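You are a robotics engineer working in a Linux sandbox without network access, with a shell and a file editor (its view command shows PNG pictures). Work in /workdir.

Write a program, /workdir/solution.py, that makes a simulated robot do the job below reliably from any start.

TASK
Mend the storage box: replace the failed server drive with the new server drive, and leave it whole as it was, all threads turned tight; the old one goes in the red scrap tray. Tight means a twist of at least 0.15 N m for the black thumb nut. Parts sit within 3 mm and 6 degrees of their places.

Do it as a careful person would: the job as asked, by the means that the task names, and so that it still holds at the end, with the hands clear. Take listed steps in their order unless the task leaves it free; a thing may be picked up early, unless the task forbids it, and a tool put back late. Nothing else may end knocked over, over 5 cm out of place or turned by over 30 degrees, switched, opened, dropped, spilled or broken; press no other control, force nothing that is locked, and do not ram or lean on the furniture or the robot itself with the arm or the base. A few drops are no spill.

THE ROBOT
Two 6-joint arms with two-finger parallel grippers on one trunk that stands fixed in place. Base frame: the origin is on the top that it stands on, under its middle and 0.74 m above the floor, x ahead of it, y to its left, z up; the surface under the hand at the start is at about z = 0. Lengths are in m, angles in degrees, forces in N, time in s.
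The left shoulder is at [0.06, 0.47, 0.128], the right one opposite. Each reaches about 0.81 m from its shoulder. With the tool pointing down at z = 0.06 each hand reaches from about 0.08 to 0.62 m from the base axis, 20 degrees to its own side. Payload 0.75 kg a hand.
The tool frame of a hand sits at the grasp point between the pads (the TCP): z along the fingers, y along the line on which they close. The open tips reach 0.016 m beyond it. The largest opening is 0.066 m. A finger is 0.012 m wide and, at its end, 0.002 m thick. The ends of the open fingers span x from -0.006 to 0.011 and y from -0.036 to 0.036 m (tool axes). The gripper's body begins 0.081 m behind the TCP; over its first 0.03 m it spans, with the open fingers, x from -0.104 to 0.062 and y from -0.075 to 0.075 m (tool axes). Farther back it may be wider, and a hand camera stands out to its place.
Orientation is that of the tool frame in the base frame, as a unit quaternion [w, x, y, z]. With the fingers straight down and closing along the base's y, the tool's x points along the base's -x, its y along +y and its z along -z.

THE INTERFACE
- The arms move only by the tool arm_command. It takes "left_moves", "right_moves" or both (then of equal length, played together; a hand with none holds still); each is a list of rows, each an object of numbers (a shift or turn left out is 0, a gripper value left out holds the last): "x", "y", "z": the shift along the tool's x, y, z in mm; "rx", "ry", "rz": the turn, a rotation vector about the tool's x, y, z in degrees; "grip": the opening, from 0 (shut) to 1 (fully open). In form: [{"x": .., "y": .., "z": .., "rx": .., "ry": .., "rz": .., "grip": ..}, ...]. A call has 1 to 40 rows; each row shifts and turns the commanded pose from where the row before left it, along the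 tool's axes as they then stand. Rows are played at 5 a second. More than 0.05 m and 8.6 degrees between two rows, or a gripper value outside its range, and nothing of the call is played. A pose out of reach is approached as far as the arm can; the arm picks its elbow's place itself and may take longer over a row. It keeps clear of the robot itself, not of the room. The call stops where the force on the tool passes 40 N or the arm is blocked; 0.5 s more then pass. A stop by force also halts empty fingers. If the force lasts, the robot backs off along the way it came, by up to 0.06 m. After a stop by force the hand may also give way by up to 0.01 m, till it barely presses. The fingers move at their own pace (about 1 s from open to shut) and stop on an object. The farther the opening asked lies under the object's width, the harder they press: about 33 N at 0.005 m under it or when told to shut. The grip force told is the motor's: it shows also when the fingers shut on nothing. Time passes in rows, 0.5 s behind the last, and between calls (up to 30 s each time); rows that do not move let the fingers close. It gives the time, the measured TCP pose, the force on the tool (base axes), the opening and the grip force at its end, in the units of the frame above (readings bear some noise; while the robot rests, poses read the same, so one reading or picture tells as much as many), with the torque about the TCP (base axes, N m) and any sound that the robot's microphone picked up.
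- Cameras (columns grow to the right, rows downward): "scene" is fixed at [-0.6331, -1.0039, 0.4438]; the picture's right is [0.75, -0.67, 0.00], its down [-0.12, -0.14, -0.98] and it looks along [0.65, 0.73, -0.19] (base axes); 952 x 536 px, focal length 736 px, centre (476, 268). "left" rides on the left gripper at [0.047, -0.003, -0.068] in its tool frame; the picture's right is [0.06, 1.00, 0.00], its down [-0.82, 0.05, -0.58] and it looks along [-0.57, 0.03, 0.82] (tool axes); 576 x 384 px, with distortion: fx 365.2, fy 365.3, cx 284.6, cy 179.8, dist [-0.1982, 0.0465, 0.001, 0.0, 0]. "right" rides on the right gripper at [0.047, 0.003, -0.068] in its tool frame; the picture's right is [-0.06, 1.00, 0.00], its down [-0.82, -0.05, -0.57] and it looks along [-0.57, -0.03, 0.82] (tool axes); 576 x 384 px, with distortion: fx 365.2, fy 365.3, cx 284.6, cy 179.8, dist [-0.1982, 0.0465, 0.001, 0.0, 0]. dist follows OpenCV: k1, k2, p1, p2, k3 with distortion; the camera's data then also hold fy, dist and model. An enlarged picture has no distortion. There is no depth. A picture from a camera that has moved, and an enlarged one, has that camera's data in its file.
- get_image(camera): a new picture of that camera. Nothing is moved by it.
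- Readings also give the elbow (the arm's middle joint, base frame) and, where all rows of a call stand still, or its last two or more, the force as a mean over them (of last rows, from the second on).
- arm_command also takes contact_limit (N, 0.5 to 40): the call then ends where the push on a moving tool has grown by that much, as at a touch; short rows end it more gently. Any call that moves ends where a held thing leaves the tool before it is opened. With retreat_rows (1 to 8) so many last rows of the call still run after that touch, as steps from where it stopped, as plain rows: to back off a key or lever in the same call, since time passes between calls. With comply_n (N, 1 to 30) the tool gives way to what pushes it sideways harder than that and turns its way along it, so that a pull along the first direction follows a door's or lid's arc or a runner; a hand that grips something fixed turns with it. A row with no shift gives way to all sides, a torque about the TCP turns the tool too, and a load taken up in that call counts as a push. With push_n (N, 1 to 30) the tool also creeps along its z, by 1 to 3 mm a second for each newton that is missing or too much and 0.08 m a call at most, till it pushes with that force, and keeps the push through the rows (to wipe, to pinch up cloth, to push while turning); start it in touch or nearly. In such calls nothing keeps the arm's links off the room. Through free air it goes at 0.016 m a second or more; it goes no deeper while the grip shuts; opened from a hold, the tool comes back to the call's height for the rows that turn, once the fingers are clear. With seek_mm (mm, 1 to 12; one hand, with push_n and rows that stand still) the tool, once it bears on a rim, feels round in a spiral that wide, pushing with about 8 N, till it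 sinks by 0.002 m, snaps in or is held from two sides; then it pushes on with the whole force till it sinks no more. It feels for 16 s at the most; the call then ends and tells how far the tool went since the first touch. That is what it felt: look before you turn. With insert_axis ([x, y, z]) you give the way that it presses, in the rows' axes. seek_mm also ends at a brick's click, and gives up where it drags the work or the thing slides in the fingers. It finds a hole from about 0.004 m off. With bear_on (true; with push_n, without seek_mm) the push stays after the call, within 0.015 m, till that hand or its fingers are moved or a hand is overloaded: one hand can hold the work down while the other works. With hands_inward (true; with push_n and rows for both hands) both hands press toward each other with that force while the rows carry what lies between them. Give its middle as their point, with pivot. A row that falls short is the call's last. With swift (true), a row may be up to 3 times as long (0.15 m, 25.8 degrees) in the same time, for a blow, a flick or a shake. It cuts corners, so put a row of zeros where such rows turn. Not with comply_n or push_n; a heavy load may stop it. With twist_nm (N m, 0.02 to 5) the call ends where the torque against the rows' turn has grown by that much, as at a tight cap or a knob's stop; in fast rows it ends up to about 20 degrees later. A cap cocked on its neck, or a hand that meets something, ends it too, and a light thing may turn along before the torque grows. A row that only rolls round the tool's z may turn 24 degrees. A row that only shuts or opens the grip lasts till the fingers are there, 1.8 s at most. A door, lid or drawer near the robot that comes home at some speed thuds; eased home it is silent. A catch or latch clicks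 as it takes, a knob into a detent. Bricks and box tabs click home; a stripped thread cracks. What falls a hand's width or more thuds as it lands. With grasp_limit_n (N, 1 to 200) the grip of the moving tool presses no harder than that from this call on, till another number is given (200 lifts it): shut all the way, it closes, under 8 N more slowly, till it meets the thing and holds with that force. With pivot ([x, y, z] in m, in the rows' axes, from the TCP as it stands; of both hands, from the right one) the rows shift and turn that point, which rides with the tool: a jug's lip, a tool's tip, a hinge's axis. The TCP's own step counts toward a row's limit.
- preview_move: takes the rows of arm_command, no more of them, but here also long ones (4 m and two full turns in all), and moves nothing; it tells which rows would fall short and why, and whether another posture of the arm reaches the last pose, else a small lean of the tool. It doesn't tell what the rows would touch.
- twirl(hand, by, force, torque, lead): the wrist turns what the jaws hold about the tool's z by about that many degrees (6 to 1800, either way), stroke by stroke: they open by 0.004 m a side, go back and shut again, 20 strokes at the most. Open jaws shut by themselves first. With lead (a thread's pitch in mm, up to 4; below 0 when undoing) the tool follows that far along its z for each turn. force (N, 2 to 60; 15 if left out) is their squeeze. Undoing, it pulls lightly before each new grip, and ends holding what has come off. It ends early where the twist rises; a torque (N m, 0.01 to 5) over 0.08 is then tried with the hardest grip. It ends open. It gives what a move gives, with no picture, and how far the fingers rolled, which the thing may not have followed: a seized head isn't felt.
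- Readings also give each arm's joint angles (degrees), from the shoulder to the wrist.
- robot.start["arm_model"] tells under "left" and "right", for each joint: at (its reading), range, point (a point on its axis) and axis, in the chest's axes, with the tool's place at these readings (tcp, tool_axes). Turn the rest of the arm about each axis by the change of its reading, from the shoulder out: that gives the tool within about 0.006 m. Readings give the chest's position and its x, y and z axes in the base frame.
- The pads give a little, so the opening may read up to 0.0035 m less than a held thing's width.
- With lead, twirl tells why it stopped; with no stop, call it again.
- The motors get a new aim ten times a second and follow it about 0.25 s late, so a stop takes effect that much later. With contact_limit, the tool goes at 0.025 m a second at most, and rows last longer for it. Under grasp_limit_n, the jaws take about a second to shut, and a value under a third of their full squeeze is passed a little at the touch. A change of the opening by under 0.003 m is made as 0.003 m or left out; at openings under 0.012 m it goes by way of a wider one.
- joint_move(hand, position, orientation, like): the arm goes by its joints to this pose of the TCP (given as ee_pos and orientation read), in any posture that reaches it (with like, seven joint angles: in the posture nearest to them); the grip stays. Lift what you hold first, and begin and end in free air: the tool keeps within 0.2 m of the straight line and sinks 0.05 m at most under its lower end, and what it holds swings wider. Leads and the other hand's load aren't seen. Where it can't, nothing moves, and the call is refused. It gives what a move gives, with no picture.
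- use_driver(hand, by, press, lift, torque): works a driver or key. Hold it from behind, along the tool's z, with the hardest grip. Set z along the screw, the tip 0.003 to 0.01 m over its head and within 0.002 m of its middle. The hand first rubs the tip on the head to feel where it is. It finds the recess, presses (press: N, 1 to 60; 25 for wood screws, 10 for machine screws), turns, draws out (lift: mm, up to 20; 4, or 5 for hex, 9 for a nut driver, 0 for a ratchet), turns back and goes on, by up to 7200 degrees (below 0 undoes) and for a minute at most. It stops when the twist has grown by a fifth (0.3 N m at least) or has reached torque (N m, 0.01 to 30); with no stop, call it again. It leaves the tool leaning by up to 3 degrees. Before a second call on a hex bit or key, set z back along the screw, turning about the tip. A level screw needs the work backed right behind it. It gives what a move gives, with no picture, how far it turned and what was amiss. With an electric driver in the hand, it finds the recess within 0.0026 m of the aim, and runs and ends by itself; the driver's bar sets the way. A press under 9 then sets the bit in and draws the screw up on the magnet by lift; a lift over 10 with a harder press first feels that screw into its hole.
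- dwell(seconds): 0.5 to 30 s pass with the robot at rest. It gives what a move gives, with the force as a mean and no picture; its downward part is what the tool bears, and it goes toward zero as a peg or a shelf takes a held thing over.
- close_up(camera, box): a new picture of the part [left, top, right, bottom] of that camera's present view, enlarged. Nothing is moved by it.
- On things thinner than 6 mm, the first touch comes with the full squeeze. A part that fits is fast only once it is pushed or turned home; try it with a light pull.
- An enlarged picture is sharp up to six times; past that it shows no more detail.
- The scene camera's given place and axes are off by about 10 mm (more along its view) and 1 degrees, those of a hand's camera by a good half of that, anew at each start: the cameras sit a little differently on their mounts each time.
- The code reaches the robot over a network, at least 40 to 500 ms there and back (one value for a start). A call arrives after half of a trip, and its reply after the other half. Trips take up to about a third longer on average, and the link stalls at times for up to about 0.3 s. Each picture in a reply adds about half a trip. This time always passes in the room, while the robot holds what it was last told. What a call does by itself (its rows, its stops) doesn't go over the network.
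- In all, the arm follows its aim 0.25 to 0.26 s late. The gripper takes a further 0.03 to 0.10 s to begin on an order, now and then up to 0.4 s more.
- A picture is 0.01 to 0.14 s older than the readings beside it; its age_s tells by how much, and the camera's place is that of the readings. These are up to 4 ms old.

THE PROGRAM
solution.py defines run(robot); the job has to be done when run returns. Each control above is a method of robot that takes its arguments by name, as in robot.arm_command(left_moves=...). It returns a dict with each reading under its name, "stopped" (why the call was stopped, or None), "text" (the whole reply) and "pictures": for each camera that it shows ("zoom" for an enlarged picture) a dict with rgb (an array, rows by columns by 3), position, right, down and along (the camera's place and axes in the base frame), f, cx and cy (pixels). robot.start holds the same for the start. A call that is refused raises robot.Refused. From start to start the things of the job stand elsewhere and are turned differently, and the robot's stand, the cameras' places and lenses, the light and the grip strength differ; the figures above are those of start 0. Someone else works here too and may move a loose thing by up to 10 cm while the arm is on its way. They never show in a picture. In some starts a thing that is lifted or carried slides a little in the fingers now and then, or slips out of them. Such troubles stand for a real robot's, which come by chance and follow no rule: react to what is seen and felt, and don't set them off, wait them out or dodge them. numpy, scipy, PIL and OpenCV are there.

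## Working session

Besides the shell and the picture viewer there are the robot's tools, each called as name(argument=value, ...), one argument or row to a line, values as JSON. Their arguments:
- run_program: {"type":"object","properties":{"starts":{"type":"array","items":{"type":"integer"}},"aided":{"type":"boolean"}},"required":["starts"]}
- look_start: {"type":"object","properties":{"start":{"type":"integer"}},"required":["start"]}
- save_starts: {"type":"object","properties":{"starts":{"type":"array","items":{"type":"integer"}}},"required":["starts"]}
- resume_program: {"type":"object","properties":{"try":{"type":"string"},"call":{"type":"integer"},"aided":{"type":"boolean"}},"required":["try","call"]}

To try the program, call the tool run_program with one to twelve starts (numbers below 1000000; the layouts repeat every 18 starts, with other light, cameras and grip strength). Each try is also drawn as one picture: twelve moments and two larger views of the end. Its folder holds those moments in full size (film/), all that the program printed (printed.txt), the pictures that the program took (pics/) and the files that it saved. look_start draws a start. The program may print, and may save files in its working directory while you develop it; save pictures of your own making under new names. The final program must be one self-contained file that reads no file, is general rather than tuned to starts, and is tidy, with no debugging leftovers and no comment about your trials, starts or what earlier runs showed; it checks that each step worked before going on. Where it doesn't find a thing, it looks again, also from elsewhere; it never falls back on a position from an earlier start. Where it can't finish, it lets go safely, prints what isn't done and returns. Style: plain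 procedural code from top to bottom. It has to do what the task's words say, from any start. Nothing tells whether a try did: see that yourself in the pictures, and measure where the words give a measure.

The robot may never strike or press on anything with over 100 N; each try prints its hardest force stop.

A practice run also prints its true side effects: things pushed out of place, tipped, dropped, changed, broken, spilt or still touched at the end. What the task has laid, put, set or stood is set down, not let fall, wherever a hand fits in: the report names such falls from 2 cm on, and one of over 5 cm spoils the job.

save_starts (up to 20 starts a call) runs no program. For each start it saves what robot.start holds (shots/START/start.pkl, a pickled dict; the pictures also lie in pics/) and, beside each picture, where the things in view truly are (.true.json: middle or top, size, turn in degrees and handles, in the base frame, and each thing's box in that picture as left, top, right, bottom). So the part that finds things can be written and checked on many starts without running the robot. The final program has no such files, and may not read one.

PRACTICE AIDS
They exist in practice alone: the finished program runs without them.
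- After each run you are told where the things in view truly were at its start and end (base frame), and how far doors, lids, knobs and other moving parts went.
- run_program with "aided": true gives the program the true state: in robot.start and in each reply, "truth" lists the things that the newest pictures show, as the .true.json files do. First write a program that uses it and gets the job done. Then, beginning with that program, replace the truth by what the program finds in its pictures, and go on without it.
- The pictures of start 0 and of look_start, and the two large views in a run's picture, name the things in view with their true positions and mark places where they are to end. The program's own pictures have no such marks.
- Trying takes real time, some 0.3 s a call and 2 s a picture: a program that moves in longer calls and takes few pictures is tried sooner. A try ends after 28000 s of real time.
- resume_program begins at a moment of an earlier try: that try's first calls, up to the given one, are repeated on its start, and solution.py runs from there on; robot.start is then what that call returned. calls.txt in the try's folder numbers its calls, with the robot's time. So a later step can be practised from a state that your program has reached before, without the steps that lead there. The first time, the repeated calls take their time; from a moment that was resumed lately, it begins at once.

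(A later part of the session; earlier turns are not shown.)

```bash
cd /workdir/dev; cat p5_move.py p6_find.py p6_lost.py
```

```text
# ---------------------------------------------------------------- moving the arms
# A joint only follows once its aim leads it by its dead band. For each arm the program keeps the joint
# readings q, the lead that the aim has at present, and the bands, which it learns on the way.

def read_pose(reply, hand):
    w, x, y, z = reply[hand + "_orientation"]
    return frame(reply[hand + "_ee_pos"], Rotation.from_quat([x, y, z, w]).as_matrix())


def note_joints(hand, q):
    """Each joint that has moved takes up its slack anew."""
    travel = np.abs(q - S[hand].get("q", q))
    moved = S["block"][hand + " slack"][travel > 0.12]
    S["P"][moved], S["P"][:, moved], S["x"][moved] = 0, 0, 0
    loosen(hand + " slack", SLACK * (travel > 0.12))
    loosen(hand + " offset", 0.06 * SLACK * np.sqrt(travel.max()))
    S[hand]["q"] = q


def take_reply(reply):
    """Note the readings of a reply; the rounded joint angles are refined with the tool's pose."""
    S["reply"] = reply
    for hand in SIDE:
        q = np.delete(np.array(reply[hand + "_joint angles"], float), 2)
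        J = joint_jacobian(hand, q)
        note_joints(hand, q + np.linalg.solve(J.T @ J + 2 * np.eye(6), J.T @ gap(read_pose(reply, hand), forward(hand, q))))
        S[hand]["width"] = reply[hand + "_gripper_width"]
    return reply


def begin(robot):
    S.clear()
    S.update(robot=robot, x=np.zeros(0), P=np.zeros((0, 0)), block={}, parts={}, heard="", seat=dict(SEAT), running={}, barred=[])
    S["heights"] = np.full(level(0, CELL).shape[:2], HIGHEST, np.float32)
    for hand in SIDE:
        pic = robot.start["pictures"][hand]
        axes = Rotation.from_matrix(np.array([pic["right"], pic["down"], pic["along"]]).T).as_matrix()
        S[hand] = {"mount": inv(read_pose(robot.start, hand)) @ frame(pic["position"], axes), "lead": np.zeros(6),
                   "band": np.array([0.33, 0.5, 0.42, 0.18, 0.1, 0.36]), "doubt": np.array([np.diag([0.16, 0.01])] * 6)}
        add_block(hand + " offset", [1, 0.6, 0.8, 2.2, 2.2, 3])
        add_block(hand + " slack", SLACK)
        add_block(hand + " sag", [0, 0.2, 0.4, 0, 0.2, 0], [0, 0.1, 0.4, 0, 0.1, 0])
        add_block(hand + " camera", [2, 2, 5.5, 0.6, 0.6, 0.6])
    take_reply(robot.start)


def readings_for(hand, T):
    """The joint readings at which the tool truly stands at T."""
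    q = inverse(hand, T)
    return q - joint_error(hand, q)


def margin(hand, T):
    """By how many degrees a pose keeps off the nearest limit of a joint."""
    q = readings_for(hand, T)
    return min((q - JOINT_LOW).min(), (JOINT_HIGH - q).min())


def leaning_on(hand, force):
    """The lead of the joints that makes the tool push with a force."""
    return joint_jacobian(hand, S[hand]["q"])[:3].T @ force * (0.18 / np.pi) / STIFFNESS


def rows_through(hand, aims):
    poses = [forward(hand, q) for q in aims]
    return [dict(zip(("x", "y", "z", "rx", "ry", "rz"), offset(A, B).tolist())) for A, B in zip(poses, poses[1:])]


def holding(hand, name):
    return abs(S[hand]["width"] - GRIP[name]["width"]) < 0.004


def command(hand, rows, free=True, **options):
    """Send rows to an arm; tells whether they were stopped, which is a trouble if the way was meant to be free."""
    stopped = take_reply(S["robot"].arm_command(**{hand + "_moves": rows}, **options))["stopped"]
    S["heard"] += S["reply"]["text"].partition("heard:")[2].partition("\n")[0]
    for arm in (S["left"], S["right"]) if stopped else ():
        arm["lead"] = np.zeros(6)
        arm["doubt"][:, 0, 0] += 0.1
    for name in riders(hand):
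        if not holding(hand, name):
            put(name, flat(*where(name)[:2, 3], heading(where(name))), [10, 10, 0.5, 0.2, 0.2, 5])
            raise Trouble("the %s has slipped out of the fingers" % name)
    if stopped and free:
        raise Trouble("the %s arm was stopped: %s" % (hand, stopped))
    return bool(stopped)


def play(hand, path, opening=None, free=True, **options):
    """Run through a list of joint readings, leading each joint by its band; tells why it stopped, if it did."""
    arm = S[hand]
    aims, goal, way = [arm["q"] + arm["lead"]], arm["q"], np.zeros(6)
    for q in path:
        moves = np.abs(q - goal) > 0.03
        way, goal = np.where(moves, np.sign(q - goal), way), np.where(moves, q, goal)
        aims.append(goal + arm["band"] * way)
    aims += [aims[-1], goal]
    rows = rows_through(hand, aims)
    if opening is not None:
        rows[0]["grip"] = opening / FULL_OPENING
    distance = np.abs(goal - arm["q"]).max()
    if command(hand, rows, free, **options):
        return S["reply"]["stopped"]
    arm["lead"] = goal - arm["q"]
    for j in range(6) if free else ():
        doubt = arm["doubt"][j]
        doubt += np.diag([0.001 + (0.015 * distance)**2, 0.00002 + (0.001 * distance)**2])
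        if way[j]:
            sense = np.array([1, way[j]])
            gain = doubt @ sense / (sense @ doubt @ sense + 0.14**2)
            doubt -= np.outer(gain, sense @ doubt)
            bias, wider = gain * (goal[j] - arm["q"][j])
            arm["lead"][j] -= bias
            arm["band"][j] = np.clip(arm["band"][j] + wider, 0.03, 1.2)
    return None


def bear(hand, q, force):
    """Go over, bit by bit, to pushing upward with a force from the joint readings q."""
    aims = np.linspace(S[hand]["q"] + S[hand]["lead"], q + leaning_on(hand, [0, 0, force]), 4)
    return play(hand, aims[1:], free=False)


def line(hand, T, step=20.0, **options):
    """Move the tool along a straight line, step millimetres a row."""
    A = where(hand)
    way = gap(T, A)
    n = int(np.clip(np.ceil(max(np.linalg.norm(way[:3]) / step, np.linalg.norm(way[3:]) / 6)), 1, 35))
    shares = np.arange(1, n + 1) / n
    if n > 1:
        shares = np.r_[0.3 / n, shares[:-1], 1 - 0.3 / n, 1]
    return play(hand, [readings_for(hand, between(A, T, s)) for s in shares], **options)


def swing(hand, poses, opening=None):
    """Move through free air by the joints, from pose to pose."""
    knots = [S[hand]["q"]] + [readings_for(hand, T) for T in poses]
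    fine = np.vstack([np.linspace(a, b, 20) for a, b in zip(knots, knots[1:])])
    steps = [np.linalg.norm(gap(forward(hand, a), forward(hand, b)).reshape(2, 3), axis=1) for a, b in zip(fine, fine[1:])]
    rows = np.r_[0, np.cumsum((np.array(steps) / [28, 6.5]).max(1))]
    n = int(rows[-1]) + 2
    path = np.array([np.interp(np.r_[0.3, np.arange(1, n), n - 0.3, n] / n * rows[-1], rows, joint) for joint in fine.T]).T
    for part in np.array_split(path, len(path) // 36 + 1):
        play(hand, part, opening)


def settle(hand, goal, limits, point=ORIGIN, tries=8):
    """Bring a point of the tool within limits (base axes) of where the tool pose goal() has it."""
    arm = S[hand]
    for attempt in range(tries + 1):
        now = where(hand) @ frame(point)
        miss = gap(goal() @ frame(point), now) / limits
        if np.abs(miss).max() < 1 or attempt == tries:
            return np.abs(miss).max()
        J = joint_jacobian(hand, arm["q"])
        J[:3] += np.cross(np.radians(J[3:].T), (now[:3, 3] - where(hand)[:3, 3]) * 1000).T
        J /= np.asarray(limits, float)[:, None]
        best = (np.inf, None)
        for used in itertools.product((0, 1), repeat=6):
            A = J * used
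            step = np.linalg.solve(A.T @ A + 0.05 * np.eye(6), A.T @ miss)
            cost = np.sum((miss - A @ step)**2) + np.sum((0.1 * A)**2)
            if any(used) and cost < best[0]:
                best = (cost, step)
        play(hand, [arm["q"] + best[1] / max(1, np.abs(best[1]).max() / 2.5)])


def set_grip(hand, opening):
    command(hand, [{"grip": min(opening / FULL_OPENING, 1)}])


def roll(hand, turn, pause=0):
    """Turn the tool about its own axis, clockwise seen from above; gives the twist that it then bears."""
    n = int(np.ceil(abs(turn) / 22))
    command(hand, [{"rz": turn / n}] * n + [{"rz": 0}] * pause)
    return -read_pose(S["reply"], hand)[:3, 2] @ S["reply"][hand + "_torque"]


# ---------------------------------------------------------------- finding things by their colours

def colours(pic):
    """Which pixels have which colour; the black fingers give the measure for cast and brightness."""
    if "colours" not in pic:
        smooth = cv2.GaussianBlur(pic["rgb"].astype(np.float32), (0, 0), 1.2)
        r, g, b = cv2.split(np.log((smooth + 6) / (S[pic["hand"]]["black"] + 6)))
        green, warm, bright = g - (r + b) / 2, r - b, np.exp((r + g + b) / 3)
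        table = (green > 0.075) & (green < 0.35) & (np.abs(warm + 0.07) < 0.2) & (bright > 1.3)
        plain = (np.abs(warm) < 0.25) & ~table
        pic["colours"] = {"table": table, "dark": plain & (bright < 2.2), "light": plain & (bright > 2.6),
                          "red": (r - g > 0.4) & (g - b < 0.25), "orange": (r - g > 0.2) & (g - b > 0.25),
                          "blue": warm < -0.35, "grey": plain, "hole": plain,
                          "bare": table & (green > 0.65 * np.percentile(np.r_[green[table], 0.15], 70))}
    return pic["colours"]


def count_colour(pics, points, colour):
    """For each point, how many pictures show it and how many of them show the colour there."""
    views, votes = np.zeros(points.shape[:-1], np.float32), np.zeros(points.shape[:-1], np.float32)
    for pic in pics:
        u, seen = in_view(pic, apply(pic["eye"], points))
        views += seen
        votes += seen & colours(pic)[colour][u[..., 1].round().astype(int), u[..., 0].round().astype(int)]
    return views, votes


def level(z, cell):
    x, y = np.meshgrid(np.arange(AREA[0, 0], AREA[1, 0], cell), np.arange(AREA[0, 1], AREA[1, 1], cell))
    return np.dstack([x, y, np.full(x.shape, z)])


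def patches(solids):
    """The coloured patches that solids show from above: colour, height, and points with weights for and against."""
    corners = np.vstack([bounds(solid) for solid in solids])
    x, y = np.meshgrid(*[np.arange(a - 0.016, b + 0.016, 0.002) for a, b in zip(corners.min(0)[:2], corners.max(0)[:2])])
    which = cast(solids, np.array([0, 0, 1000.0]), np.c_[x.ravel(), y.ravel(), np.full(x.size, -1000.0)])[1].reshape(x.shape)
    looks = [(solid[2], round(bounds(solid)[1, 2], 3)) for solid in solids]
    found = []
    for colour, z in sorted(set(looks)):
        own = np.array([look == (colour, z) for look in looks] + [False])[which]
        strange = np.array([look[0] != colour for look in looks] + [True])[which]
        inside, outside = [a & (cv2.dilate(b.astype(np.uint8), np.ones((15, 15))) > 0) for a, b in ((own, strange), (strange, own))]
        if outside.any() and cv2.erode(own.astype(np.uint8), np.ones((2, 2))).sum() > 60:
            use = inside | outside
            found.append((colour, z, np.c_[x[use], y[use]], (inside / inside.sum() - outside / outside.sum())[use]))
    return found


def search(solids, pics, foot, cell=0.004):
    """The likeliest upright poses of the solids, standing at the height foot, each with its worth from 0 to 1."""
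    layers = []
    for colour, z, points, weights in patches(solids):
        views, votes = count_colour(pics, level(foot + z, cell), colour)
        layers.append((votes / (views + min(2, len(pics) / 8)), points, weights))
    yaws, ground, worth = np.arange(-180, 0, 4), level(foot, cell), []
    for yaw in yaws:
        product = 1
        for shares, points, weights in layers:
            cells = np.round(points @ rot([0, 0, yaw])[:2, :2].T / cell).astype(int)
            half = np.abs(cells).max()
            kernel = np.zeros((2 * half + 1, 2 * half + 1), np.float32)
            np.add.at(kernel, (cells[:, 1] + half, cells[:, 0] + half), weights)
            product = product * np.maximum(cv2.filter2D(shares, -1, kernel), 0.02)
        worth.append(product**(1 / len(layers)))
    worth, best = np.array(worth), []
    for _ in range(3):
        k, i, j = np.unravel_index(worth.argmax(), worth.shape)
        best.append((worth[k, i, j], flat(*ground[i, j, :2], yaws[k], foot)))
        alike = np.abs((yaws - yaws[k] + 90) % 180 - 90) < 30
        worth[alike[:, None, None] & (np.linalg.norm(ground - ground[i, j], axis=2) < 0.05)] = 0
    return best


def review(pics, name=None, least=0.7):
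    """Go through earlier pictures with what is known now; gives the number of the part's edge points that matched."""
    matched = 0
    for pic in pics:
        note_joints(pic["hand"], pic["q"])
        found = name and see(pic, name, least)
        matched += found["count"] if found else 0
        pic["eye"] = inv(where(pic["hand"] + " camera"))
    take_reply(S["reply"])
    return matched


def shown(pic, name):
    """The share of a part that lies in a picture."""
    return in_view(pic, apply(pic["eye"] @ where(name), lattice(assembly(name), 0.02)))[1].mean()


def identify(name, pics, feet):
    """Enter a loose part at the pose, out of those that its colours suggest, at which its edges match best."""
    if name not in S["parts"]:
        put(name, flat(9, 9, -90), FIXED)
    start = best = (40, S["x"], S["P"], S["parts"][name])
    last = where(name)
    taken = [where(n)[:3, 3] for n in S["parts"] if n != name and n.split()[0:2].count("drive") + (n in NUTS)]
    poses = sorted((found for foot in feet for found in search(assembly(name), pics, foot)), key=lambda found: -found[0])
    for worth, pose in poses[:5]:
        if worth < max(0.05, 0.5 * poses[0][0]) or any(np.linalg.norm(pose[:3, 3] - place) < 0.015 for place in taken):
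            continue
        S["x"], S["P"] = start[1].copy(), start[2].copy()
        put(name, pose @ flat(0, 0, 180 * (pose[:3, 0] @ last[:3, 0] < 0)), [6, 6, 0.5, 0.2, 0.2, 4])
        matched = review(sorted(pics, key=lambda pic: -shown(pic, name)), name)
        if matched > best[0]:
            best = (matched, S["x"], S["P"], S["parts"][name])
    S["x"], S["P"], S["parts"][name] = best[1:]
    review(pics)
    return best is not start


def dark_share(name, side, pics):
    """How much of one of a drive's broad faces looks dark; the label is bright, the back is dark."""
    face = [[0.008 * side, y, z] for y in np.linspace(-0.02, 0.02, 5) for z in np.linspace(0.06, 0.085, 5)]
    facing = [pic for pic in pics if side * unit(inv(pic["eye"] @ where(name))[:3, 3])[0] > 0.25]
    views, dark = count_colour(facing, apply(where(name), face), "dark")
    return (dark.sum() + 3) / (views.sum() + 5)


def survey_heights(pics, known):
    """The height up to which the room over each cell may be taken: a line of sight to the table proves room free."""
    heights = np.full(level(0, CELL).shape[:2], HIGHEST, np.float32)
    for z in np.linspace(HIGHEST - 0.02, 0, 14):
        views, votes = count_colour(pics, level(z, CELL), "table")
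        heights[votes >= np.clip(views / 3, 1, 2)] = z
    heights = np.pad(cv2.medianBlur(heights, 3)[1:-1, 1:-1], 1, constant_values=HIGHEST)
    rows = np.flatnonzero((heights == 0).sum(1) > 20)
    heights[:rows[0] + 5] = heights[rows[-1] - 4:] = 0.001  # beside the table there is air, but nothing to stand on
    for hand in SIDE:  # an arm hides the table round its own foot
        out = np.linalg.norm(level(0, CELL)[..., :2] - shoulder(hand)[:2], axis=2)
        heights = np.minimum(heights, np.select([out < 0.07, out < 0.16], [0.17, 0.02], HIGHEST)).astype(np.float32)
    for name, rim in known.items():
        covered = stamp(np.zeros_like(heights), MODEL[name], where(name))
        heights[widened(covered, rim) > 0] = 0
    return heights


def stamp(heights, solids, T):
    """Raise a map of heights to the solids."""
    for solid in solids:
        corners = apply(T, list(itertools.product(*bounds(solid).T)))
        cover = np.zeros_like(heights)
        hull = cv2.convexHull(np.round((corners[:, :2] - AREA[0]) / CELL).astype(np.int32))
        heights = np.maximum(heights, cv2.fillConvexPoly(cover, hull, float(corners[:, 2].max())))
    return heights


def widened(heights, rim):
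    size = 2 * round(rim / CELL) + 1
    return cv2.dilate(heights, cv2.getStructuringElement(cv2.MORPH_ELLIPSE, (size, size)))


# ---------------------------------------------------------------- finding a fallen part, in any pose

def skin(solids, count=200):
    """Points spread evenly over the outside of the solids, with their normals and colours."""
    corners = lattice(solids, 1)
    low, size = corners.min(0), np.ptp(corners, axis=0)
    step = np.sqrt(2 * size @ np.roll(size, 1) / count)
    points, normals, looks = [], [], []
    for normal in np.vstack([np.eye(3), -np.eye(3)]):
        cells = np.where(normal, 1, np.ceil(size / step)).astype(int)
        eye = low + 1000 * normal
        rays = low + size * (np.argwhere(np.ones(cells)) + 0.5) / cells - eye
        reach, which, _ = cast(solids, eye, rays)
        points += list(eye + rays[which >= 0] * reach[which >= 0, None])
        normals += [normal * np.prod(np.where(normal, 1, size / cells / step))] * (which >= 0).sum()
        looks += [list(TONE).index(solids[k][2]) for k in which[which >= 0]]
    return np.array(points), np.array(normals), np.array(looks)


def evidence(pic, name):
    """For each line of sight: how far the known things are, and for each colour whether it speaks for a part (1) or against (-1)."""
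    rays = np.dstack(np.meshgrid(SIGHTS, SIGHTS[40:-40], 1.0)).reshape(-1, 3)
    eye, ways = inv(pic["eye"])[:3, 3], rays @ pic["eye"][:3, :3]
    depth, known = eye[2] / np.maximum(-ways[:, 2], 1e-3), np.full(len(rays), "table", object)
    for solids, T in surroundings(pic["hand"], pic["eye"], name)[:-1]:
        reach, which, _ = cast(solids, inv(T)[:3, 3], rays @ T[:3, :3])
        hit = reach < depth
        depth[hit], known[hit] = reach[hit], np.array([solid[2] for solid in solids])[which[hit]]
    heights = widened(S["heights"], 0.015)
    for share in np.linspace(0.3, 1, 30):
        points = eye + ways * (depth * share)[:, None]
        known[under(heights, points) > np.maximum(points[:, 2], 0)] = "grey"
    u, seen = in_view(pic, rays)
    shows = {colour: mask[tuple(u[:, ::-1].round().astype(int).T)] & seen for colour, mask in colours(pic).items()}

    def near(mask):
        return cv2.dilate(mask.astype(np.uint8).reshape(-1, len(SIGHTS)), np.ones((5, 5))).ravel()

    stands_out = np.where(shows["bare"], -1.0, seen * (1.0 - near(known != "table")))
    definite = np.any([shows[colour] for colour in ("bare", "dark", "light", "red", "orange", "blue")], 0)
    maps = []
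    for colour in TONE:
        alike = ("dark", "grey", "light") if colour in ("grey", "hole") else (colour, "grey")[:1 + (colour in ("dark", "light"))]
        maps.append(stands_out + np.where(shows[colour], 1.0 - near(np.isin(known, alike)), -1.0 * definite))
    return pic["eye"], depth.astype(np.float32), np.array(maps, np.float32) / 2


def vote(view, points, looks):
    """What one view says of points (camera axes) having these colours; nothing if they are out of sight."""
    _, depth, maps = view
    cells = ((points[..., :2] / np.maximum(points[..., 2:], 0.01) - SIGHTS[[0, 40]]) / (SIGHTS[1] - SIGHTS[0]) + 0.5).astype(int)
    k = np.clip(cells[..., 1], 0, len(SIGHTS) - 81) * len(SIGHTS) + np.clip(cells[..., 0], 0, len(SIGHTS) - 1)
    return maps[looks, k] * (points[..., 2] < depth[k] + 0.012)


def likeliest_pose(name, views, dismissed=()):
    """The pose of a part whose colours best explain what is new in the views, found by random tries and improvement."""
    rng, (points, normals, looks) = np.random.default_rng(len(dismissed)), skin(MODEL[name])
    middle, ground = centre_of(name), terrain(0.01, [name])
    points, size = points - middle, np.ptp(points, axis=0).max()
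    spots = np.vstack([level(z, 0.01).reshape(-1, 3) for z in np.arange(0.008, 0.22, 0.016)])
    for place in dismissed:
        spots = spots[np.linalg.norm(spots - place, axis=1) > 0.04]
    gain = sum(vote(view, apply(view[0], spots)[:, None], np.unique(looks)).max(1) for view in views)
    spots = spots[np.argsort(-gain)[:400]]
    views = [view for view in views if np.abs(vote(view, apply(view[0], spots), looks[0])).sum() > 3]

    def worth(places, turns):
        R = turns.as_matrix()
        placed = places[:, None] + points @ R.transpose(0, 2, 1)
        afloat = (placed[..., 2] - under(ground, placed.reshape(-1, 3)).reshape(len(R), -1)).min(1)
        total = -3000 * (np.maximum(-0.002 - placed[..., 2].min(1), 0) + np.maximum(afloat - 0.005, 0))
        for view in views:
            eye = inv(view[0])[:3, 3]
            facing = np.einsum("nij,ni->nj", R, unit(eye - places)) @ normals.T
            Q = apply(view[0], places)[:, None] + points @ (view[0][:3, :3] @ R).transpose(0, 2, 1)
            total += (np.maximum(facing, 0) * vote(view, Q, looks)).sum(1)
        return total

    square = Rotation.create_group("O")
    turns = Rotation.from_euler("z", rng.uniform(0, 7, (4000, 1))) * square[rng.integers(24, size=4000)]
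    places = spots[(400 * rng.random(4000)**2).astype(int)] - turns.apply(points[rng.integers(len(points), size=4000)])
    for spread in np.geomspace(1, 0.05, 14):
        best = np.argsort(-worth(places, turns))[:int(5 + 60 * spread)]
        parents, scale = np.r_[best, rng.choice(best, 900)], spread * np.r_[0 * best, rng.random(900)][:, None]
        flips = square[np.where((rng.random(len(parents)) < 0.25) & (scale[:, 0] > 0), rng.integers(24, size=len(parents)), IDENTITY)]
        places = places[parents] + rng.normal(size=(len(parents), 3)) * scale * (0.008 + 0.1 * size)
        turns = Rotation.from_rotvec(rng.normal(size=(len(parents), 3)) * scale * 0.35) * turns[parents] * flips
    trace('likeliest', len(views), 'views', '%.0f' % worth(places[:1], turns[:1])[0])
    return frame(places[0], turns[0].as_matrix()) @ frame(-middle)


def centre_of(name):
    corners = lattice(MODEL[name], 1)
    return (corners.min(0) + corners.max(0)) / 2


SIGHTS = np.linspace(-1.05, 1.05, 271)
IDENTITY = int(np.argmin(Rotation.create_group("O").magnitude()))
```

```bash
cd /workdir/dev; cat p7_plan.py p9_job.py
```

```text
# ---------------------------------------------------------------- planning ways, views, grasps and free spots

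def arm_frames(hand, q):
    """The poses of the tool and of the forearm's end."""
    T = forward(hand, q)
    return T, frame(T[:3, 3] - HAND * T[:3, 2], rot([0, 0, -SIDE[hand] * q[0]]) @ rot([0, q[1] + q[2], 0]))


def terrain(rim, without=(), arm=None):
    """The heights of all that stands on the table, and of an arm that is in the way, widened by a rim."""
    heights = S["heights"]
    for name in S["parts"]:
        if name not in without:
            heights = stamp(heights, MODEL[name], where(name))
    if arm:
        for solids, T in zip((GRIPPER, FOREARM_SHAPE), arm_frames(arm, inverse(arm, where(arm)))):
            heights = stamp(heights, solids, T)
    return widened(heights, rim)


def under(heights, points):
    cells = np.clip(np.round((points[:, :2] - AREA[0]) / CELL).astype(int), 0, np.array(heights.shape[::-1]) - 1)
    return heights[cells[:, 1], cells[:, 0]]


def room(hand, q, heights, load=GRIPPER_POINTS):
    """By how much each point of the forearm, and each given point of the tool, clears the heights."""
    tool, forearm = arm_frames(hand, q)
    points = np.vstack([apply(tool, load), apply(forearm, FOREARM_POINTS)])
    return points[:, 2] - under(heights, points)


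def lifted(hand, T, height):
    """The pose raised toward a height, as far as the arm reaches."""
    rises = np.arange(height - T[2, 3], 0, -0.005)
    return next((raised(T, rise) for rise in rises if margin(hand, raised(T, rise)) > 0), T)


def load_of(hand):
    """Points that fill a gripper and what it holds, in the tool's axes."""
    return np.vstack([GRIPPER_POINTS] + [apply(inv(where(hand)) @ where(n), lattice(MODEL[n], 0.025)) for n in riders(hand)])


def low_route(hand, goal):
    """Poses, from over the start to over the goal, that carry a part as low as the things under it allow; or None."""
    heights, load = terrain(0.025, riders(hand), OTHER[hand]), load_of(hand)
    direct = [forward(hand, q) for q in np.linspace(inverse(hand, where(hand)), inverse(hand, goal), 40)]
    bulges, best = np.minimum(1, 1.5 * np.sin(np.linspace(0, np.pi, 40))), (np.inf, None)
    for inward, turn in itertools.product((0, 0.05, 0.1, 0.2, -0.05), (0, 40, -40)):
        poses = []
        for T, bulge in zip(direct, bulges):
            out = (T[:3, 3] - shoulder(hand)) * [1, 1, 0]
            T = frame(-unit(out) * bulge * min(inward, np.linalg.norm(out) - 0.28)) @ T @ flat(0, 0, turn * bulge)
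            poses.append(raised(T, 0.03 + (under(heights, apply(T, load)) - apply(T, load)[:, 2]).max()))
        needed = np.array([T[2, 3] for T in poses])
        needed[[0, -1]] = np.maximum(needed[[0, -1]], [where(hand)[2, 3], goal[2, 3]])
        steps = [0] + [np.linalg.norm(gap(A, B) * [1, 1, 0, 2, 2, 2]) / 1000 for A, B in zip(poses, poses[1:])]
        along = np.cumsum(steps)
        z = (needed - 1.3 * np.maximum(np.abs(along - along[:, None]) - max(steps), 0)).max(1)
        poses = [raised(T, height - T[2, 3]) for T, height in zip(poses, z)]
        cost = z**2 @ steps
        if cost < best[0] and all(margin(hand, T) > 1 and room(hand, inverse(hand, T), heights, load).min() > 0.02 for T in poses):
            best = (cost, poses)
    return best[1]


def route(hand, goal, rim=0.02):
    """Poses, from over the start to over the goal, through which the arm can swing freely; None if there are none."""
    low = riders(hand) and low_route(hand, goal)
    if low:
        return low
    heights, load = terrain(rim, riders(hand), OTHER[hand]), load_of(hand)
    levels = np.arange(0.13 + load[:, 2].max(), 0.42, 0.02)
    ends = [[inverse(hand, lifted(hand, T, height)) for T in (where(hand), goal)] for height in levels]
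    rng, best = np.random.default_rng(0), (np.inf, 0, np.zeros((2, 3)), [], 0.0)
    for attempt in range(250):
        k, detours = attempt, best[2]
        if attempt >= len(levels):
            k = np.clip(best[1] + rng.integers(-1, 2), 0, len(levels) - 1)
            detours = detours + rng.normal(size=(2, 3)) * [0.03, 0.03, 20] * rng.random() * 2
        way = list(np.linspace(*ends[k], 4))
        for i, (x, y, turn) in enumerate(detours, 1):
            T = forward(hand, way[i])
            T = frame([x, y, max(levels[k] - T[2, 3], 0)]) @ T @ flat(0, 0, turn)
            way[i] = np.clip(inverse(hand, T), JOINT_LOW + 6, JOINT_HIGH - 6)
        free = np.array([room(hand, q, heights, load) for a, b in zip(way, way[1:]) for q in np.linspace(a, b, 10)])
        lack = np.maximum(0.02 - free, 0).sum()
        if lack < best[0]:
            best = (lack, k, detours, way, free.min())
        if lack == 0 or attempt > 40 and best[4] > 0:
            return [forward(hand, q) for q in best[3]]
    return route(hand, goal, 0.005) if rim > 0.005 else None


def travel(hand, goal, opening=None):
    """Go up, over all that is in the way, and down to a pose in free air."""
    step = gap(goal, where(hand))
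    if np.linalg.norm(step[:2]) < 15 and np.linalg.norm(step[3:]) < 10:
        return line(hand, goal, opening=opening)
    poses = route(hand, goal)
    if not poses:
        raise Trouble("the %s arm has no free way" % hand)
    if poses[0][2, 3] - where(hand)[2, 3] > 0.003:
        line(hand, poses[0])
    swing(hand, poses[1:], opening)
    if np.linalg.norm(gap(where(hand), goal)[:3]) > 10:
        line(hand, goal)
    if np.linalg.norm(gap(where(hand), goal)[:3]) > 25:
        raise Trouble("the %s arm falls short" % hand)


def upright(hand, place, turn):
    """The tool straight down at a place, with the wrist turned so far from its middle."""
    out = np.asarray(place) - shoulder(hand)
    return downward(place, np.degrees(np.arctan2(out[1], out[0])) + turn)


def rest_pose(hand):
    return upright(hand, [0.26, 0.46 * SIDE[hand], 0.32], 0)


def park(hand):
    """Draw a hand back; if the other arm bars its way, that goes first."""
    if np.linalg.norm(gap(where(hand), rest_pose(hand))[:3]) > 30:
        if not riders(OTHER[hand]) and not route(hand, rest_pose(hand)):
            travel(OTHER[hand], rest_pose(OTHER[hand]), FULL_OPENING)
        travel(hand, rest_pose(hand), FULL_OPENING)


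def viewpoints(hand, target, distance, leans):
    """The poses in free air from which a hand's camera looks at a point."""
    heights, poses = terrain(0.04, arm=OTHER[hand]), []
    for yaw, lean, farther in itertools.product(range(0, 360, 20), leans, (0, 0.07)):
        T = downward(ORIGIN, yaw, lean)
        T[:3, 3] = target - apply(T @ S[hand]["mount"], np.array([0, -0.17, 1]) * (distance + farther))
        if margin(hand, T) > 3 and room(hand, inverse(hand, T), heights).min() > 0.03 and T[2, 3] > 0.15:
            poses.append(T)
    return poses


def edges_from(hand, T, name):
    """How many edge points of a part the hand's camera would show from a tool pose."""
    eye = inv(T @ S[hand]["mount"])
    return visible_edges(S[hand]["lens"], assembly(name), eye @ where(name), surroundings(hand, eye, name))[3].sum()


def holds(name, spare=False):
    """The ways to hold a part, as tool poses in its frame, each with its drawback; spare ones are for tight corners."""
    grip = GRIP[name]
    leans, shifts = ((0, 15, -15, 30, -30), (0, grip["aside"], -grip["aside"])) if spare else (grip["leans"], (0,))
    return [(downward([shift, 0, grip["height"] - PAD], turn, lean) @ frame([0, 0, -PAD]), abs(lean) / 4 + 100 * abs(shift))
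            for shift in set(shifts) for lean in leans for turn in grip["turns"]]


def obstacles(name, rim, extra=()):
    """What the gripper has to clear at a part: where that stands on the table, and where it sits in the box."""
    maps = [terrain(0, without) for without in ([name], [name, "chassis"] + riders("chassis"))]
    maps = [widened(stamp(heights, extra, where("tray")), rim) for heights in maps]
    return [np.where(heights > 0.002, heights, -1) for heights in maps]


def ease(hand, name, pose, hold, maps, lift=0.05):
    """How easily a hand holds a part at a pose and lifts it from there, up to 15; at 0 it only just can."""
    T, in_box = pose @ hold, pose[2, 3] > 0.012
    reach = min(margin(hand, T), margin(hand, raised(T, GRIP[name]["lift"] if in_box else lift)), 15)
    return reach if reach < 0 else min(reach, 1000 * room(hand, inverse(hand, T), maps[int(in_box)], OPEN_POINTS[name]).min())


def distances(taken):
    return cv2.distanceTransform((~taken).astype(np.uint8), cv2.DIST_L2, 5) * CELL


def bare_places(hand, name):
    """The places on the table that a hand reaches, the roomiest first, and a map of how much bare table is round each."""
    heights, places = terrain(0, [name]), level(0, 0.02).reshape(-1, 3)
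    space, clear = distances(heights > 0), distances(heights > 0.06)
    reach = np.linalg.norm(places[:, :2] - shoulder(hand)[:2], axis=1)
    worth = np.minimum(under(clear, places), 0.2) + np.minimum(under(space, places), 0.14) / 2
    worth -= np.linalg.norm(places - where("chassis")[:3, 3], axis=1) / 20 + np.maximum(np.abs(reach - 0.39) - 0.08, 0)
    good = (reach > 0.26) & (reach < 0.56) & (places[:, 0] > 0.05) & (under(space, places) > 0.025)
    return places[good][np.argsort(-worth[good])], space


def choose_grasp(name, pose, goals=()):
    """The best hand and hold for taking a part from a pose to one of the goals, with that goal; None if there is none."""
    elbow_room = {hand: np.log(1 + len(bare_places(hand, name)[0])) * (name in ON_RODS) for hand in SIDE}
    for rim, spare in ((0.015, False), (0.01, False), (0.01, True), (0.005, False), (0.005, True)):
        maps, best = obstacles(name, rim), (-np.inf, None)
        for hand, (hold, drawback) in itertools.product(SIDE, holds(name, spare and not goals and pose[2, 3] < 0.012)):
            start = ease(hand, name, pose, hold, maps)
            for goal in (goals or [pose]) if start > 1 and (hand, name, S["parts"][name]["owner"]) not in S["barred"] else ():
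                least = min(start, ease(hand, name, goal, hold, maps))
                worth = least - drawback - np.linalg.norm(pose[:3, 3] - shoulder(hand)) + 3 * elbow_room[hand]
                if least > 1 and worth > best[0]:
                    best = (worth, (hand, hold, goal))
        if best[1]:
            return best[1]
    return None


def free_spot(hand, name, goals=()):
    """A pose on the bare table for a held part; with goals, one from which a hand can take it to one of them."""
    hold, corners = inv(where(name)) @ where(hand), lattice(MODEL[name], 0.02)
    places, space = bare_places(hand, name)
    barred = []
    for rim, least in ((0.05, 10), (0.035, 6), (0.02, 2)):
        maps = obstacles(name, 0.01 + rim / 2, FULL_TRAY)
        near = obstacles(name, 0.01)
        onward = [(taker, way) for taker in SIDE for way, _ in holds(name)
                  if any(ease(taker, name, goal, way, near) > least for goal in goals)]
        for place, yaw in itertools.product(places[under(space, places) > rim], range(0, 360, 30)):
            pose = flat(*place[:2], yaw)
            if (under(space, apply(pose, corners)).min() > rim and ease(hand, name, pose, hold, maps, 0.12) > least
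                    and (not goals or any(ease(taker, name, pose, way, maps, 0.12) > least for taker, way in onward))
                    and all(np.linalg.norm(gap(pose, tried) / [80, 80, 80, 45, 45, 45]) > 1 for tried in barred)):
                if route(hand, raised(pose, 0.04) @ hold):
                    return pose
                barred.append(pose)
                if len(barred) % 5 == 0:
                    break
    raise Trouble("there is no free spot for the " + name)


def apart(points, solids, T):
    """The least distance between points and the solids at T."""
    local = apply(inv(T), points)
    return min(np.linalg.norm(local - np.clip(local, *bounds(solid)), axis=1).min() for solid in solids)


def run_up(T):
    """The poses through which a leaning tool comes in over the pose T."""
    return [raised(T, 0.015) @ frame([0, 0, -back]) for back in (0.12, 0.06, 0)]


def pressing_pose(hand):
    """Where a hand's shut fingertips best hold the box down, on a sound drive or an end wall, while the other hand pulls."""
    shut, pulled = lattice(gripper(0), 0.015), S["seat"]["old drive"][0, 3]
    maps = [terrain(0.01, arm=OTHER[hand])] + [terrain(0.005)] * 2
    tool, forearm = arm_frames(OTHER[hand], inverse(OTHER[hand], where(OTHER[hand])))
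    busy = [(gripper(0.015), tool), (gripper(0.015), raised(tool, 0.035)), (FOREARM_SHAPE, forearm)]
    ledges = [(SEAT[bay][0, 3], 0.116, 0.016, (45, 60), range(0, 360, 15)) for bay in BAYS if bay in S["parts"]]
    ledges += [(0.108 * s, 0.0705, 0.006, (60, 70), range(90 * s + 30, 90 * s + 151, 15)) for s in BOTH]
    best = (0, None)
    for (x, z, tip, leans, yaws), y in itertools.product(ledges, (-0.024, 0, 0.024)):
        leverage = min(min((0.18 + s * x) / (0.11 + s * pulled) for s in BOTH), (0.085 - abs(y)) / 0.052, 1.25)
        for yaw, lean, turn in itertools.product(yaws, leans, range(0, 360, 90)):
            T = where("chassis") @ downward([x, y, z], yaw, lean) @ flat(0, 0, turn) @ frame([-0.003, 0, -tip])
            way = run_up(T)
            reach = margin(hand, T) > 2 and min(margin(hand, pose) for pose in way)
            if reach > 2 and all(room(hand, inverse(hand, pose), heights, shut).min() > 0 for pose, heights in zip(way, maps)):
                own = [apply(pose, shut) for pose in way] + [apply(arm_frames(hand, inverse(hand, T))[1], FOREARM_POINTS)]
                free = min(apart(np.vstack(own), solids, pose) for solids, pose in busy)
                worth = 40 * leverage + 500 * min(free, 0.03) + min(reach, 12) / 2
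                if free > 0.006 and worth > best[0]:
                    best = (worth, T)
                    trace('press', 'lev %.2f free %.3f reach %.0f yaw %d lean %d turn %d x %d y %d' % (leverage, free, reach, yaw, lean, turn, x * 1000, y * 1000))
    return best[1]


def get_ready():
    """Raise the hands, and learn how each camera sees its own fingers."""
    for hand in SIDE:
        line(hand, raised(where(hand), max(0.32 - where(hand)[2, 3], 0.005)))
        swing(hand, [rest_pose(hand)])
    for hand in SIDE:
        for opening in (0.03, FULL_OPENING):
            set_grip(hand, opening)
            pic = picture(hand)
            see_fingers(pic)
        if pic["rgb"].std() < 5:
            raise Trouble("the %s camera shows nothing" % hand)
        S[hand]["lens"] = dict(pic, hidden=finger_mask(pic, pic["eye"] @ where(hand), FULL_OPENING))
        S[hand]["black"] = np.median(pic["rgb"][S[hand]["lens"]["hidden"] > 0], 0).astype(np.float32)


def find_things():
    """Find the box, the tray and the new drive, and map what else stands on the table."""
    put("chassis", flat(9, 9, -90), FIXED)
    for name in ("hood",) + NUTS:
        put(name, SEAT[name], SEATED, "chassis")
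    pics, missing = [], {"chassis": 0, "tray": 0, "new drive": 0.004}
    for shift in (0, 0.04, -0.04):
        pics += survey(shift)
        missing = {name: foot for name, foot in missing.items() if not identify(name, pics, (foot,))}
        if not missing:
            break
    else:
        raise Trouble("can't find: " + ", ".join(missing))
    put("holder", raised(where("new drive"), -0.004), FIXED)
    S["heights"] = survey_heights(pics, {"chassis": 0.04, "tray": 0.02, "holder": 0.03})
    for hand in nearer_hands("new drive") * 2:
        label = dark_share("new drive", -1, pics) - dark_share("new drive", 1, pics)
        if abs(label) > 0.25:
            break
        pics += look_at(hand, "new drive", pics, 20)
    put("new drive", where("new drive") @ flat(0, 0, 180 * (label < 0)), [3, 3, 0.5, 0.5, 0.5, 2])
    close = []
    for hand in ["left"] * 3 + ["right"] * 3:
        for pic in look_at(hand, "chassis", close):
            see(pic, "chassis", 0.7)
            close.append(pic)


def uncover(*names):
    for name in names:
        put(name, SEAT[name], SEATED, "chassis")


def free_hands():
    """Set down whatever a hand still holds, and draw both hands back."""
    for hand in sorted(SIDE, key=lambda hand: len(riders(hand))):
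        for name in riders(hand):
            lay_aside(hand, name)
        if S[hand]["width"] < 0.06:
            set_grip(hand, S[hand]["width"] + 0.008)
        park(hand)


STEPS = [("getting ready", get_ready), ("finding the things", find_things),
         ("undoing the left nut", unscrew, "left nut"), ("undoing the right nut", unscrew, "right nut"),
         ("taking off the hood", take_off, "hood"), ("", uncover, "bridge", "bar", *BAYS),
         ("taking off the fan bridge", take_off, "bridge"), ("taking off the clamp bar", take_off, "bar"),
         ("finding the failed drive", find_failed_drive), ("scrapping the failed drive", scrap_old_drive),
         ("fitting the new drive", fit_new_drive), ("putting on the clamp bar", put_on, "bar"),
         ("putting on the fan bridge", put_on, "bridge"), ("putting on the hood", put_on, "hood"),
         ("tightening the left nut", screw_on, "left nut"), ("tightening the right nut", screw_on, "right nut"),
         ("drawing back the hands", free_hands)]


def attempt(step, *args):
    """Do a step, starting it over with free hands after a trouble; tells whether it got done."""
    for again in range(6):
        try:
            if again:
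                free_hands()
            step(*args)
            return True
        except (Trouble, S["robot"].Refused) as trouble:
            print("Trouble:", trouble)
    return False


def run(robot):
    begin(robot)
    for k, (title, step, *args) in enumerate(STEPS):
        if not attempt(step, *args):
            attempt(free_hands)
            print("Not done:", ", ".join(title for title, *_ in STEPS[k:] if title))
            return
    print("The box is mended.")
```

```bash
cd /workdir/dev; sed -n 1,290p p8_skills.py
```

```text
# ---------------------------------------------------------------- looking

def survey(shift=0.0):
    """Take pictures all over the table from high above it."""
    pics = []
    for hand in SIDE:
        for k, (x, y) in enumerate(((0.26 - shift, 0.46), (0.38, 0.22 + shift), (0.16 + shift, 0.1))):
            for turn in (-135, -45, 45, 135)[::(-1)**k]:
                swing(hand, [upright(hand, [x, y * SIDE[hand], 0.32], turn + 600 * shift)], FULL_OPENING)
                pics.append(picture(hand))
        swing(hand, [rest_pose(hand)])
    return pics


def middle_of(name):
    """The middle of a part's upper half, and the distance from which it fits well into a picture."""
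    corners = lattice(assembly(name), 1)
    low, high = corners.min(0), corners.max(0)
    return apply(where(name), low + (high - low) * [0.5, 0.5, 0.75]), 0.16 + 0.4 * (high - low)[:2].max()


def look_at(hand, name, earlier=(), faces=0):
    """A picture of a part from where the hand sees most of it, and from another side than the earlier pictures.

    With faces, views along the part's x are preferred: they show the drives' labels.
    """
    if not riders(OTHER[hand]):
        park(OTHER[hand])
    target, distance = middle_of(name)
    sides = [unit(inv(pic["eye"])[:3, 3] - target) for pic in earlier if pic["hand"] == hand]

    def worth(T):
        side = unit((T @ S[hand]["mount"])[:3, 3] - target)
        new = min([0.8] + [np.linalg.norm(side - other) for other in sides])
        return edges_from(hand, T, name) * new * (1 + faces * (side @ where(name)[:3, 0])**2)

    poses = viewpoints(hand, target, distance, (-15, 5, 25))
    if not poses:
        return []
    travel(hand, max(poses, key=worth), FULL_OPENING)
    return [picture(hand)]


def nearer_hands(name):
    return sorted(SIDE, key=lambda hand: np.linalg.norm(where(name)[:3, 3] - shoulder(hand)))


def locate(name, hand=None):
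    """Find a part where it was last seen, else round about there, else anywhere on the table."""
    hand = hand or nearer_hands(name)[0]
    seated = S["parts"][name]["owner"] == "chassis"
    name = "chassis" if seated else name
    loosen(name, [3, 3, 0.2, 0.1, 0.1, 2])
    pics, feet = [], (0, 0.004) if "drive" in name else (0,)
    for looker in (hand, hand, OTHER[hand]):
        new = look_at(looker, name, pics)
        pics += new
        if new and (see(new[0], name, 0.72) or len(pics) > 1 and identify(name, pics, feet)):
            return
    for looker in SIDE:
        park(looker)
    if not identify(name, pics + survey(), feet):
        raise Trouble("the %s can't be found" % name)


def watch(hand, name, axis):
    """Bring the other hand to where it sees both the box and the part held over it, looking along an axis of the box."""
    other, target = OTHER[hand], apply(where("chassis"), [0, 0, 0.14])

    def worth(T):
        across = abs(unit((T @ S[other]["mount"])[:3, 3] - target) @ where("chassis")[:3, axis])
        return edges_from(other, T, name) * edges_from(other, T, "chassis")**0.5 * (0.1 + across**2)

    poses = viewpoints(other, target, 0.27, (10, 25, 40, 55))
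    if poses:
        travel(other, max(poses, key=worth), FULL_OPENING)
    return [hand] + [other] * bool(poses)


def check_hold(name, hands):
    """Measure anew how a part sits in the fingers; the cameras of these hands look at it, and at the box if it is near."""
    hand = S["parts"][name]["owner"]
    pics = [picture(looker) for looker in hands]
    near = np.linalg.norm(where(name)[:2, 3] - where("chassis")[:2, 3]) < 0.12
    before = best = (-1, S["x"], S["P"])
    for slip, trust in ((0.7, 1), (4, 0.96)):
        S["x"], S["P"] = before[1].copy(), before[2].copy()
        give(name, hand, slip)
        matched = trust * sum(found["count"] for found in [see(pic, name, 0.6) for pic in pics] if found)
        if matched > best[0]:
            best = (matched, S["x"], S["P"])
    S["x"], S["P"] = best[1:]
    loosen("chassis", [0.4, 0.4, 0, 0, 0, 0.15])
    for pic in pics if near else ():
        see(pic, "chassis", 0.6)


def give(name, hand, slip):
    """Allow for a held part having slid in the plane of the pads, and turned about the line between them."""
    k, T = S["block"][name], S["parts"][name]["pose"]
    ways = np.array([offset(T, nudge(e) @ T) for e in np.diag([1, 0.1, 1, 0.15, 1.5, 0.15]) * 0.01]) * 100 * slip
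    S["P"][np.ix_(k, k)] += ways.T @ ways


# ---------------------------------------------------------------- taking and setting down

def carrying(name, pose):
    """The tool pose that puts a held part at a pose."""
    return pose @ inv(S["parts"][name]["pose"] @ nudge(value(name)))


def glance(hand, name, least):
    """Tell whether a part shows right under the hand, and refine its place."""
    pic, seated = picture(hand), S["parts"][name]["owner"] == "chassis"
    loosen("chassis" if seated else name, [1, 1, 0, 0, 0, 0.5])
    return any([seated and see(pic, "chassis"), see(pic, name, least)])


def reach_for(hand, name, hold):
    """Bring the open fingers round a part, looking on the way; close by, the hand's shadow hides some of its edges."""
    def grasp(height=0.0):
        return raised(where(name) @ hold, height)

    park(OTHER[hand])
    travel(hand, lifted(hand, grasp(), grasp()[2, 3] + 0.05), GRIP[name]["opening"])
    for height, least in ((0.022, 0.55), (0, 0.48), (None, 0.4)):
        if not glance(hand, name, least):
            raise Trouble("the %s isn't where it was" % name)
        if height is not None:
            line(hand, grasp(height), 8)
            settle(hand, lambda: grasp(height), [1, 1, 2 if height else 1, 0.7, 0.7, 1], tries=5)


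def close_on(hand, name):
    set_grip(hand, 0)
    if not holding(hand, name):
        set_grip(hand, GRIP[name]["opening"])
        raise Trouble("the fingers didn't close on the " + name)


def pull(hand, name, start, forces):
    """Pull a part straight up from the tool pose start, harder and harder; tells whether it came along."""
    q = readings_for(hand, start)
    for force in forces:
        S["heard"], free_rise = "", gap(forward(hand, q + leaning_on(hand, [0, 0, force])), forward(hand, q))[2]
        stopped, rise = bear(hand, q, force), gap(where(hand), start)[2]
        trace('pull', force, gap(where(hand), start), 'of %.0f' % free_rise, S["reply"][hand + "_contact_force"], S[hand]["width"])
        if not holding(hand, name):
            return False
        if S["heard"] or rise > 0.6 * free_rise:
            bear(hand, readings_for(hand, raised(start, rise / 1000)), 0)
            return True
        if stopped:
            break
    bear(hand, q, 0)
    return False


def hold_down(hand, T):
    """Lean on the box with the shut fingertips, at the tool pose T in the box's frame."""
    for k in range(3):
        (line if k else travel)(hand, run_up(where("chassis") @ T)[k], opening=0)
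        see(picture(hand), "chassis", 0.6)
    settle(hand, lambda: run_up(where("chassis") @ T)[-1], [1.5, 1.5, 4, 2, 2, 2], tries=4)
    line(hand, raised(where("chassis") @ T, -0.004), 3, free=False, contact_limit=6)
    bear(hand, S[hand]["q"], -30)
    trace('held down', offset(where("chassis") @ T, where(hand)), S["reply"][hand + "_contact_force"])


def unplug(hand, name):
    """Pull a drive off its plug; if that takes more than the box weighs, the other hand holds the box down."""
    start, held, other = where(hand), inv(where(hand)) @ where(name), OTHER[hand]
    free = pull(hand, name, start, (10, 14, 18))
    T = None if free or not holding(hand, name) else pressing_pose(other)
    if T is not None:
        hold_down(other, inv(where("chassis")) @ T)
        free = pull(hand, name, start, (24, 29, 34, 39, 44))
        bear(other, S[other]["q"], 0)
        for pose in run_up(T)[::-2]:
            line(other, pose, 10, free=False)
    if not free:
        S["barred"] = [(hand, name, "chassis")] * (T is None and holding(hand, name))
        set_grip(hand, GRIP[name]["opening"])
        line(hand, raised(where(hand), 0.04), 8)
        raise Trouble("the %s doesn't come free" % name)
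    put(name, held, [1, 0.3, 1, 0.4, 1, 0.4], hand)
    park(other)


def pick(hand, name, hold):
    """Take a part and lift it clear of where it was."""
    seated = S["parts"][name]["owner"] == "chassis"
    reach_for(hand, name, hold)
    close_on(hand, name)
    start = where(hand)
    if seated and "drive" in name:
        unplug(hand, name)
    else:
        hand_to(name, hand, [0.4, 0.4, 0.4, 0.4, 0.4, 0.4])
    line(hand, raised(start, GRIP[name]["lift"] if seated else 0.04), 5)
    check_hold(name, [hand])


def unhook(hand, name):
    """Open the fingers by stages; a pad that has caught on the handle and drags it along is scraped off lengthwise."""
    for opening, force in ((0.03, 12), (0.042, 15), (0.054, 18), (0.066, 20)):
        before = where(name)
        set_grip(hand, opening)
        loosen(name, [1, 5, 0.5, 0.5, 0.5, 1])
        dragged = not see(picture(hand), name, 0.6) or abs(offset(before, where(name), [0, 0, 0.1])[1]) > 3.5
        trace('unhook', offset(before, where(name), [0, 0, 0.1]))
        if not dragged:
            return
        T, shifts = where(hand), np.outer(np.sin(np.linspace(0, 2 * np.pi, 13)), 0.014 * before[:3, 0])
        path = [readings_for(hand, frame(shift) @ T) + leaning_on(hand, [0, 0, -force]) for shift in shifts]
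        play(hand, path + [readings_for(hand, T)], free=False)
        loosen(name, [8, 3, 0.5, 0.5, 0.5, 2])
        see(picture(hand), name, 0.6)


def let_go(hand, name, owner=None):
    """Open the fingers and draw them straight up off a part."""
    hand_to(name, owner, [0.7, 0.7, 1, 0.5, 0.5, 0.5])
    if name == "hood":
        unhook(hand, name)
    set_grip(hand, max(GRIP[name]["opening"], S[hand]["width"]))
    line(hand, lifted(hand, where(hand), where(hand)[2, 3] + 0.045), 8)


def set_down(hand, name, pose):
    travel(hand, carrying(name, raised(pose, 0.04)))
    check_hold(name, [hand])
    line(hand, carrying(name, raised(pose, 0.008)), 8)
    settle(hand, lambda: carrying(name, raised(pose, 0.008)), [3, 3, 1.5, 0.8, 0.8, 3], tries=4)
    line(hand, carrying(name, raised(pose, -0.0015)), 3, free=False, contact_limit=12)
    let_go(hand, name)
    put(name, flat(*where(name)[:2, 3], heading(where(name)), pose[2, 3]), [1.5, 1.5, 0.5, 0.2, 0.2, 1])
    if not see(picture(hand), name, 0.6):
        locate(name, hand)


def lay_aside(hand, name, goals=()):
    set_down(hand, name, free_spot(hand, name, goals))


def fetch(name, goals):
    """Take a part with a hand that reaches one of the goals(), if need be by way of the table; gives hand and goal."""
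    for _ in range(2):
        choice = choose_grasp(name, where(name), goals())
        locate(name, choice and choice[0])
        choice = choose_grasp(name, where(name), goals())
        if choice:
            pick(choice[0], name, choice[1])
            return choice[0], choice[2]
        choice = choose_grasp(name, where(name))
        if not choice:
            break
        pick(choice[0], name, choice[1])
        lay_aside(choice[0], name, goals())
    raise Trouble("the %s is out of reach" % name)


def seat_of(name, height=0.0):
    return where("chassis") @ raised(S["seat"][name], height)


def off_seat(name):
    """How far a part lies from its seat."""
    return offset(seat_of(name), where(name))


def feel_about(hand, T, force, width):
    """Lean on what lies under the tool pose T and rub to and fro, so that a hole finds its rod."""
    out = unit((T[:3, 3] - shoulder(hand)) * [1, 1, 0])
    side, lean = np.cross([0, 0, 1], out), leaning_on(hand, [0, 0, -force])
    path = [readings_for(hand, T), readings_for(hand, T) + lean]
    for k in range(1, 33):
        shift = min(1, k / 8) * np.sin(k * np.pi / 2) * out + np.interp(k, [0, 8, 24, 32], [0, 1, -1, 0]) * side
        path.append(readings_for(hand, frame(width * shift) @ T) + lean)
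    play(hand, path, free=False)


# ---------------------------------------------------------------- the steps of the job

def take_off(name):
    """Lift the hood, the fan bridge or the clamp bar off the rods and lay it on the table."""
    if S["parts"][name]["owner"] != "chassis":
        return locate(name)
```

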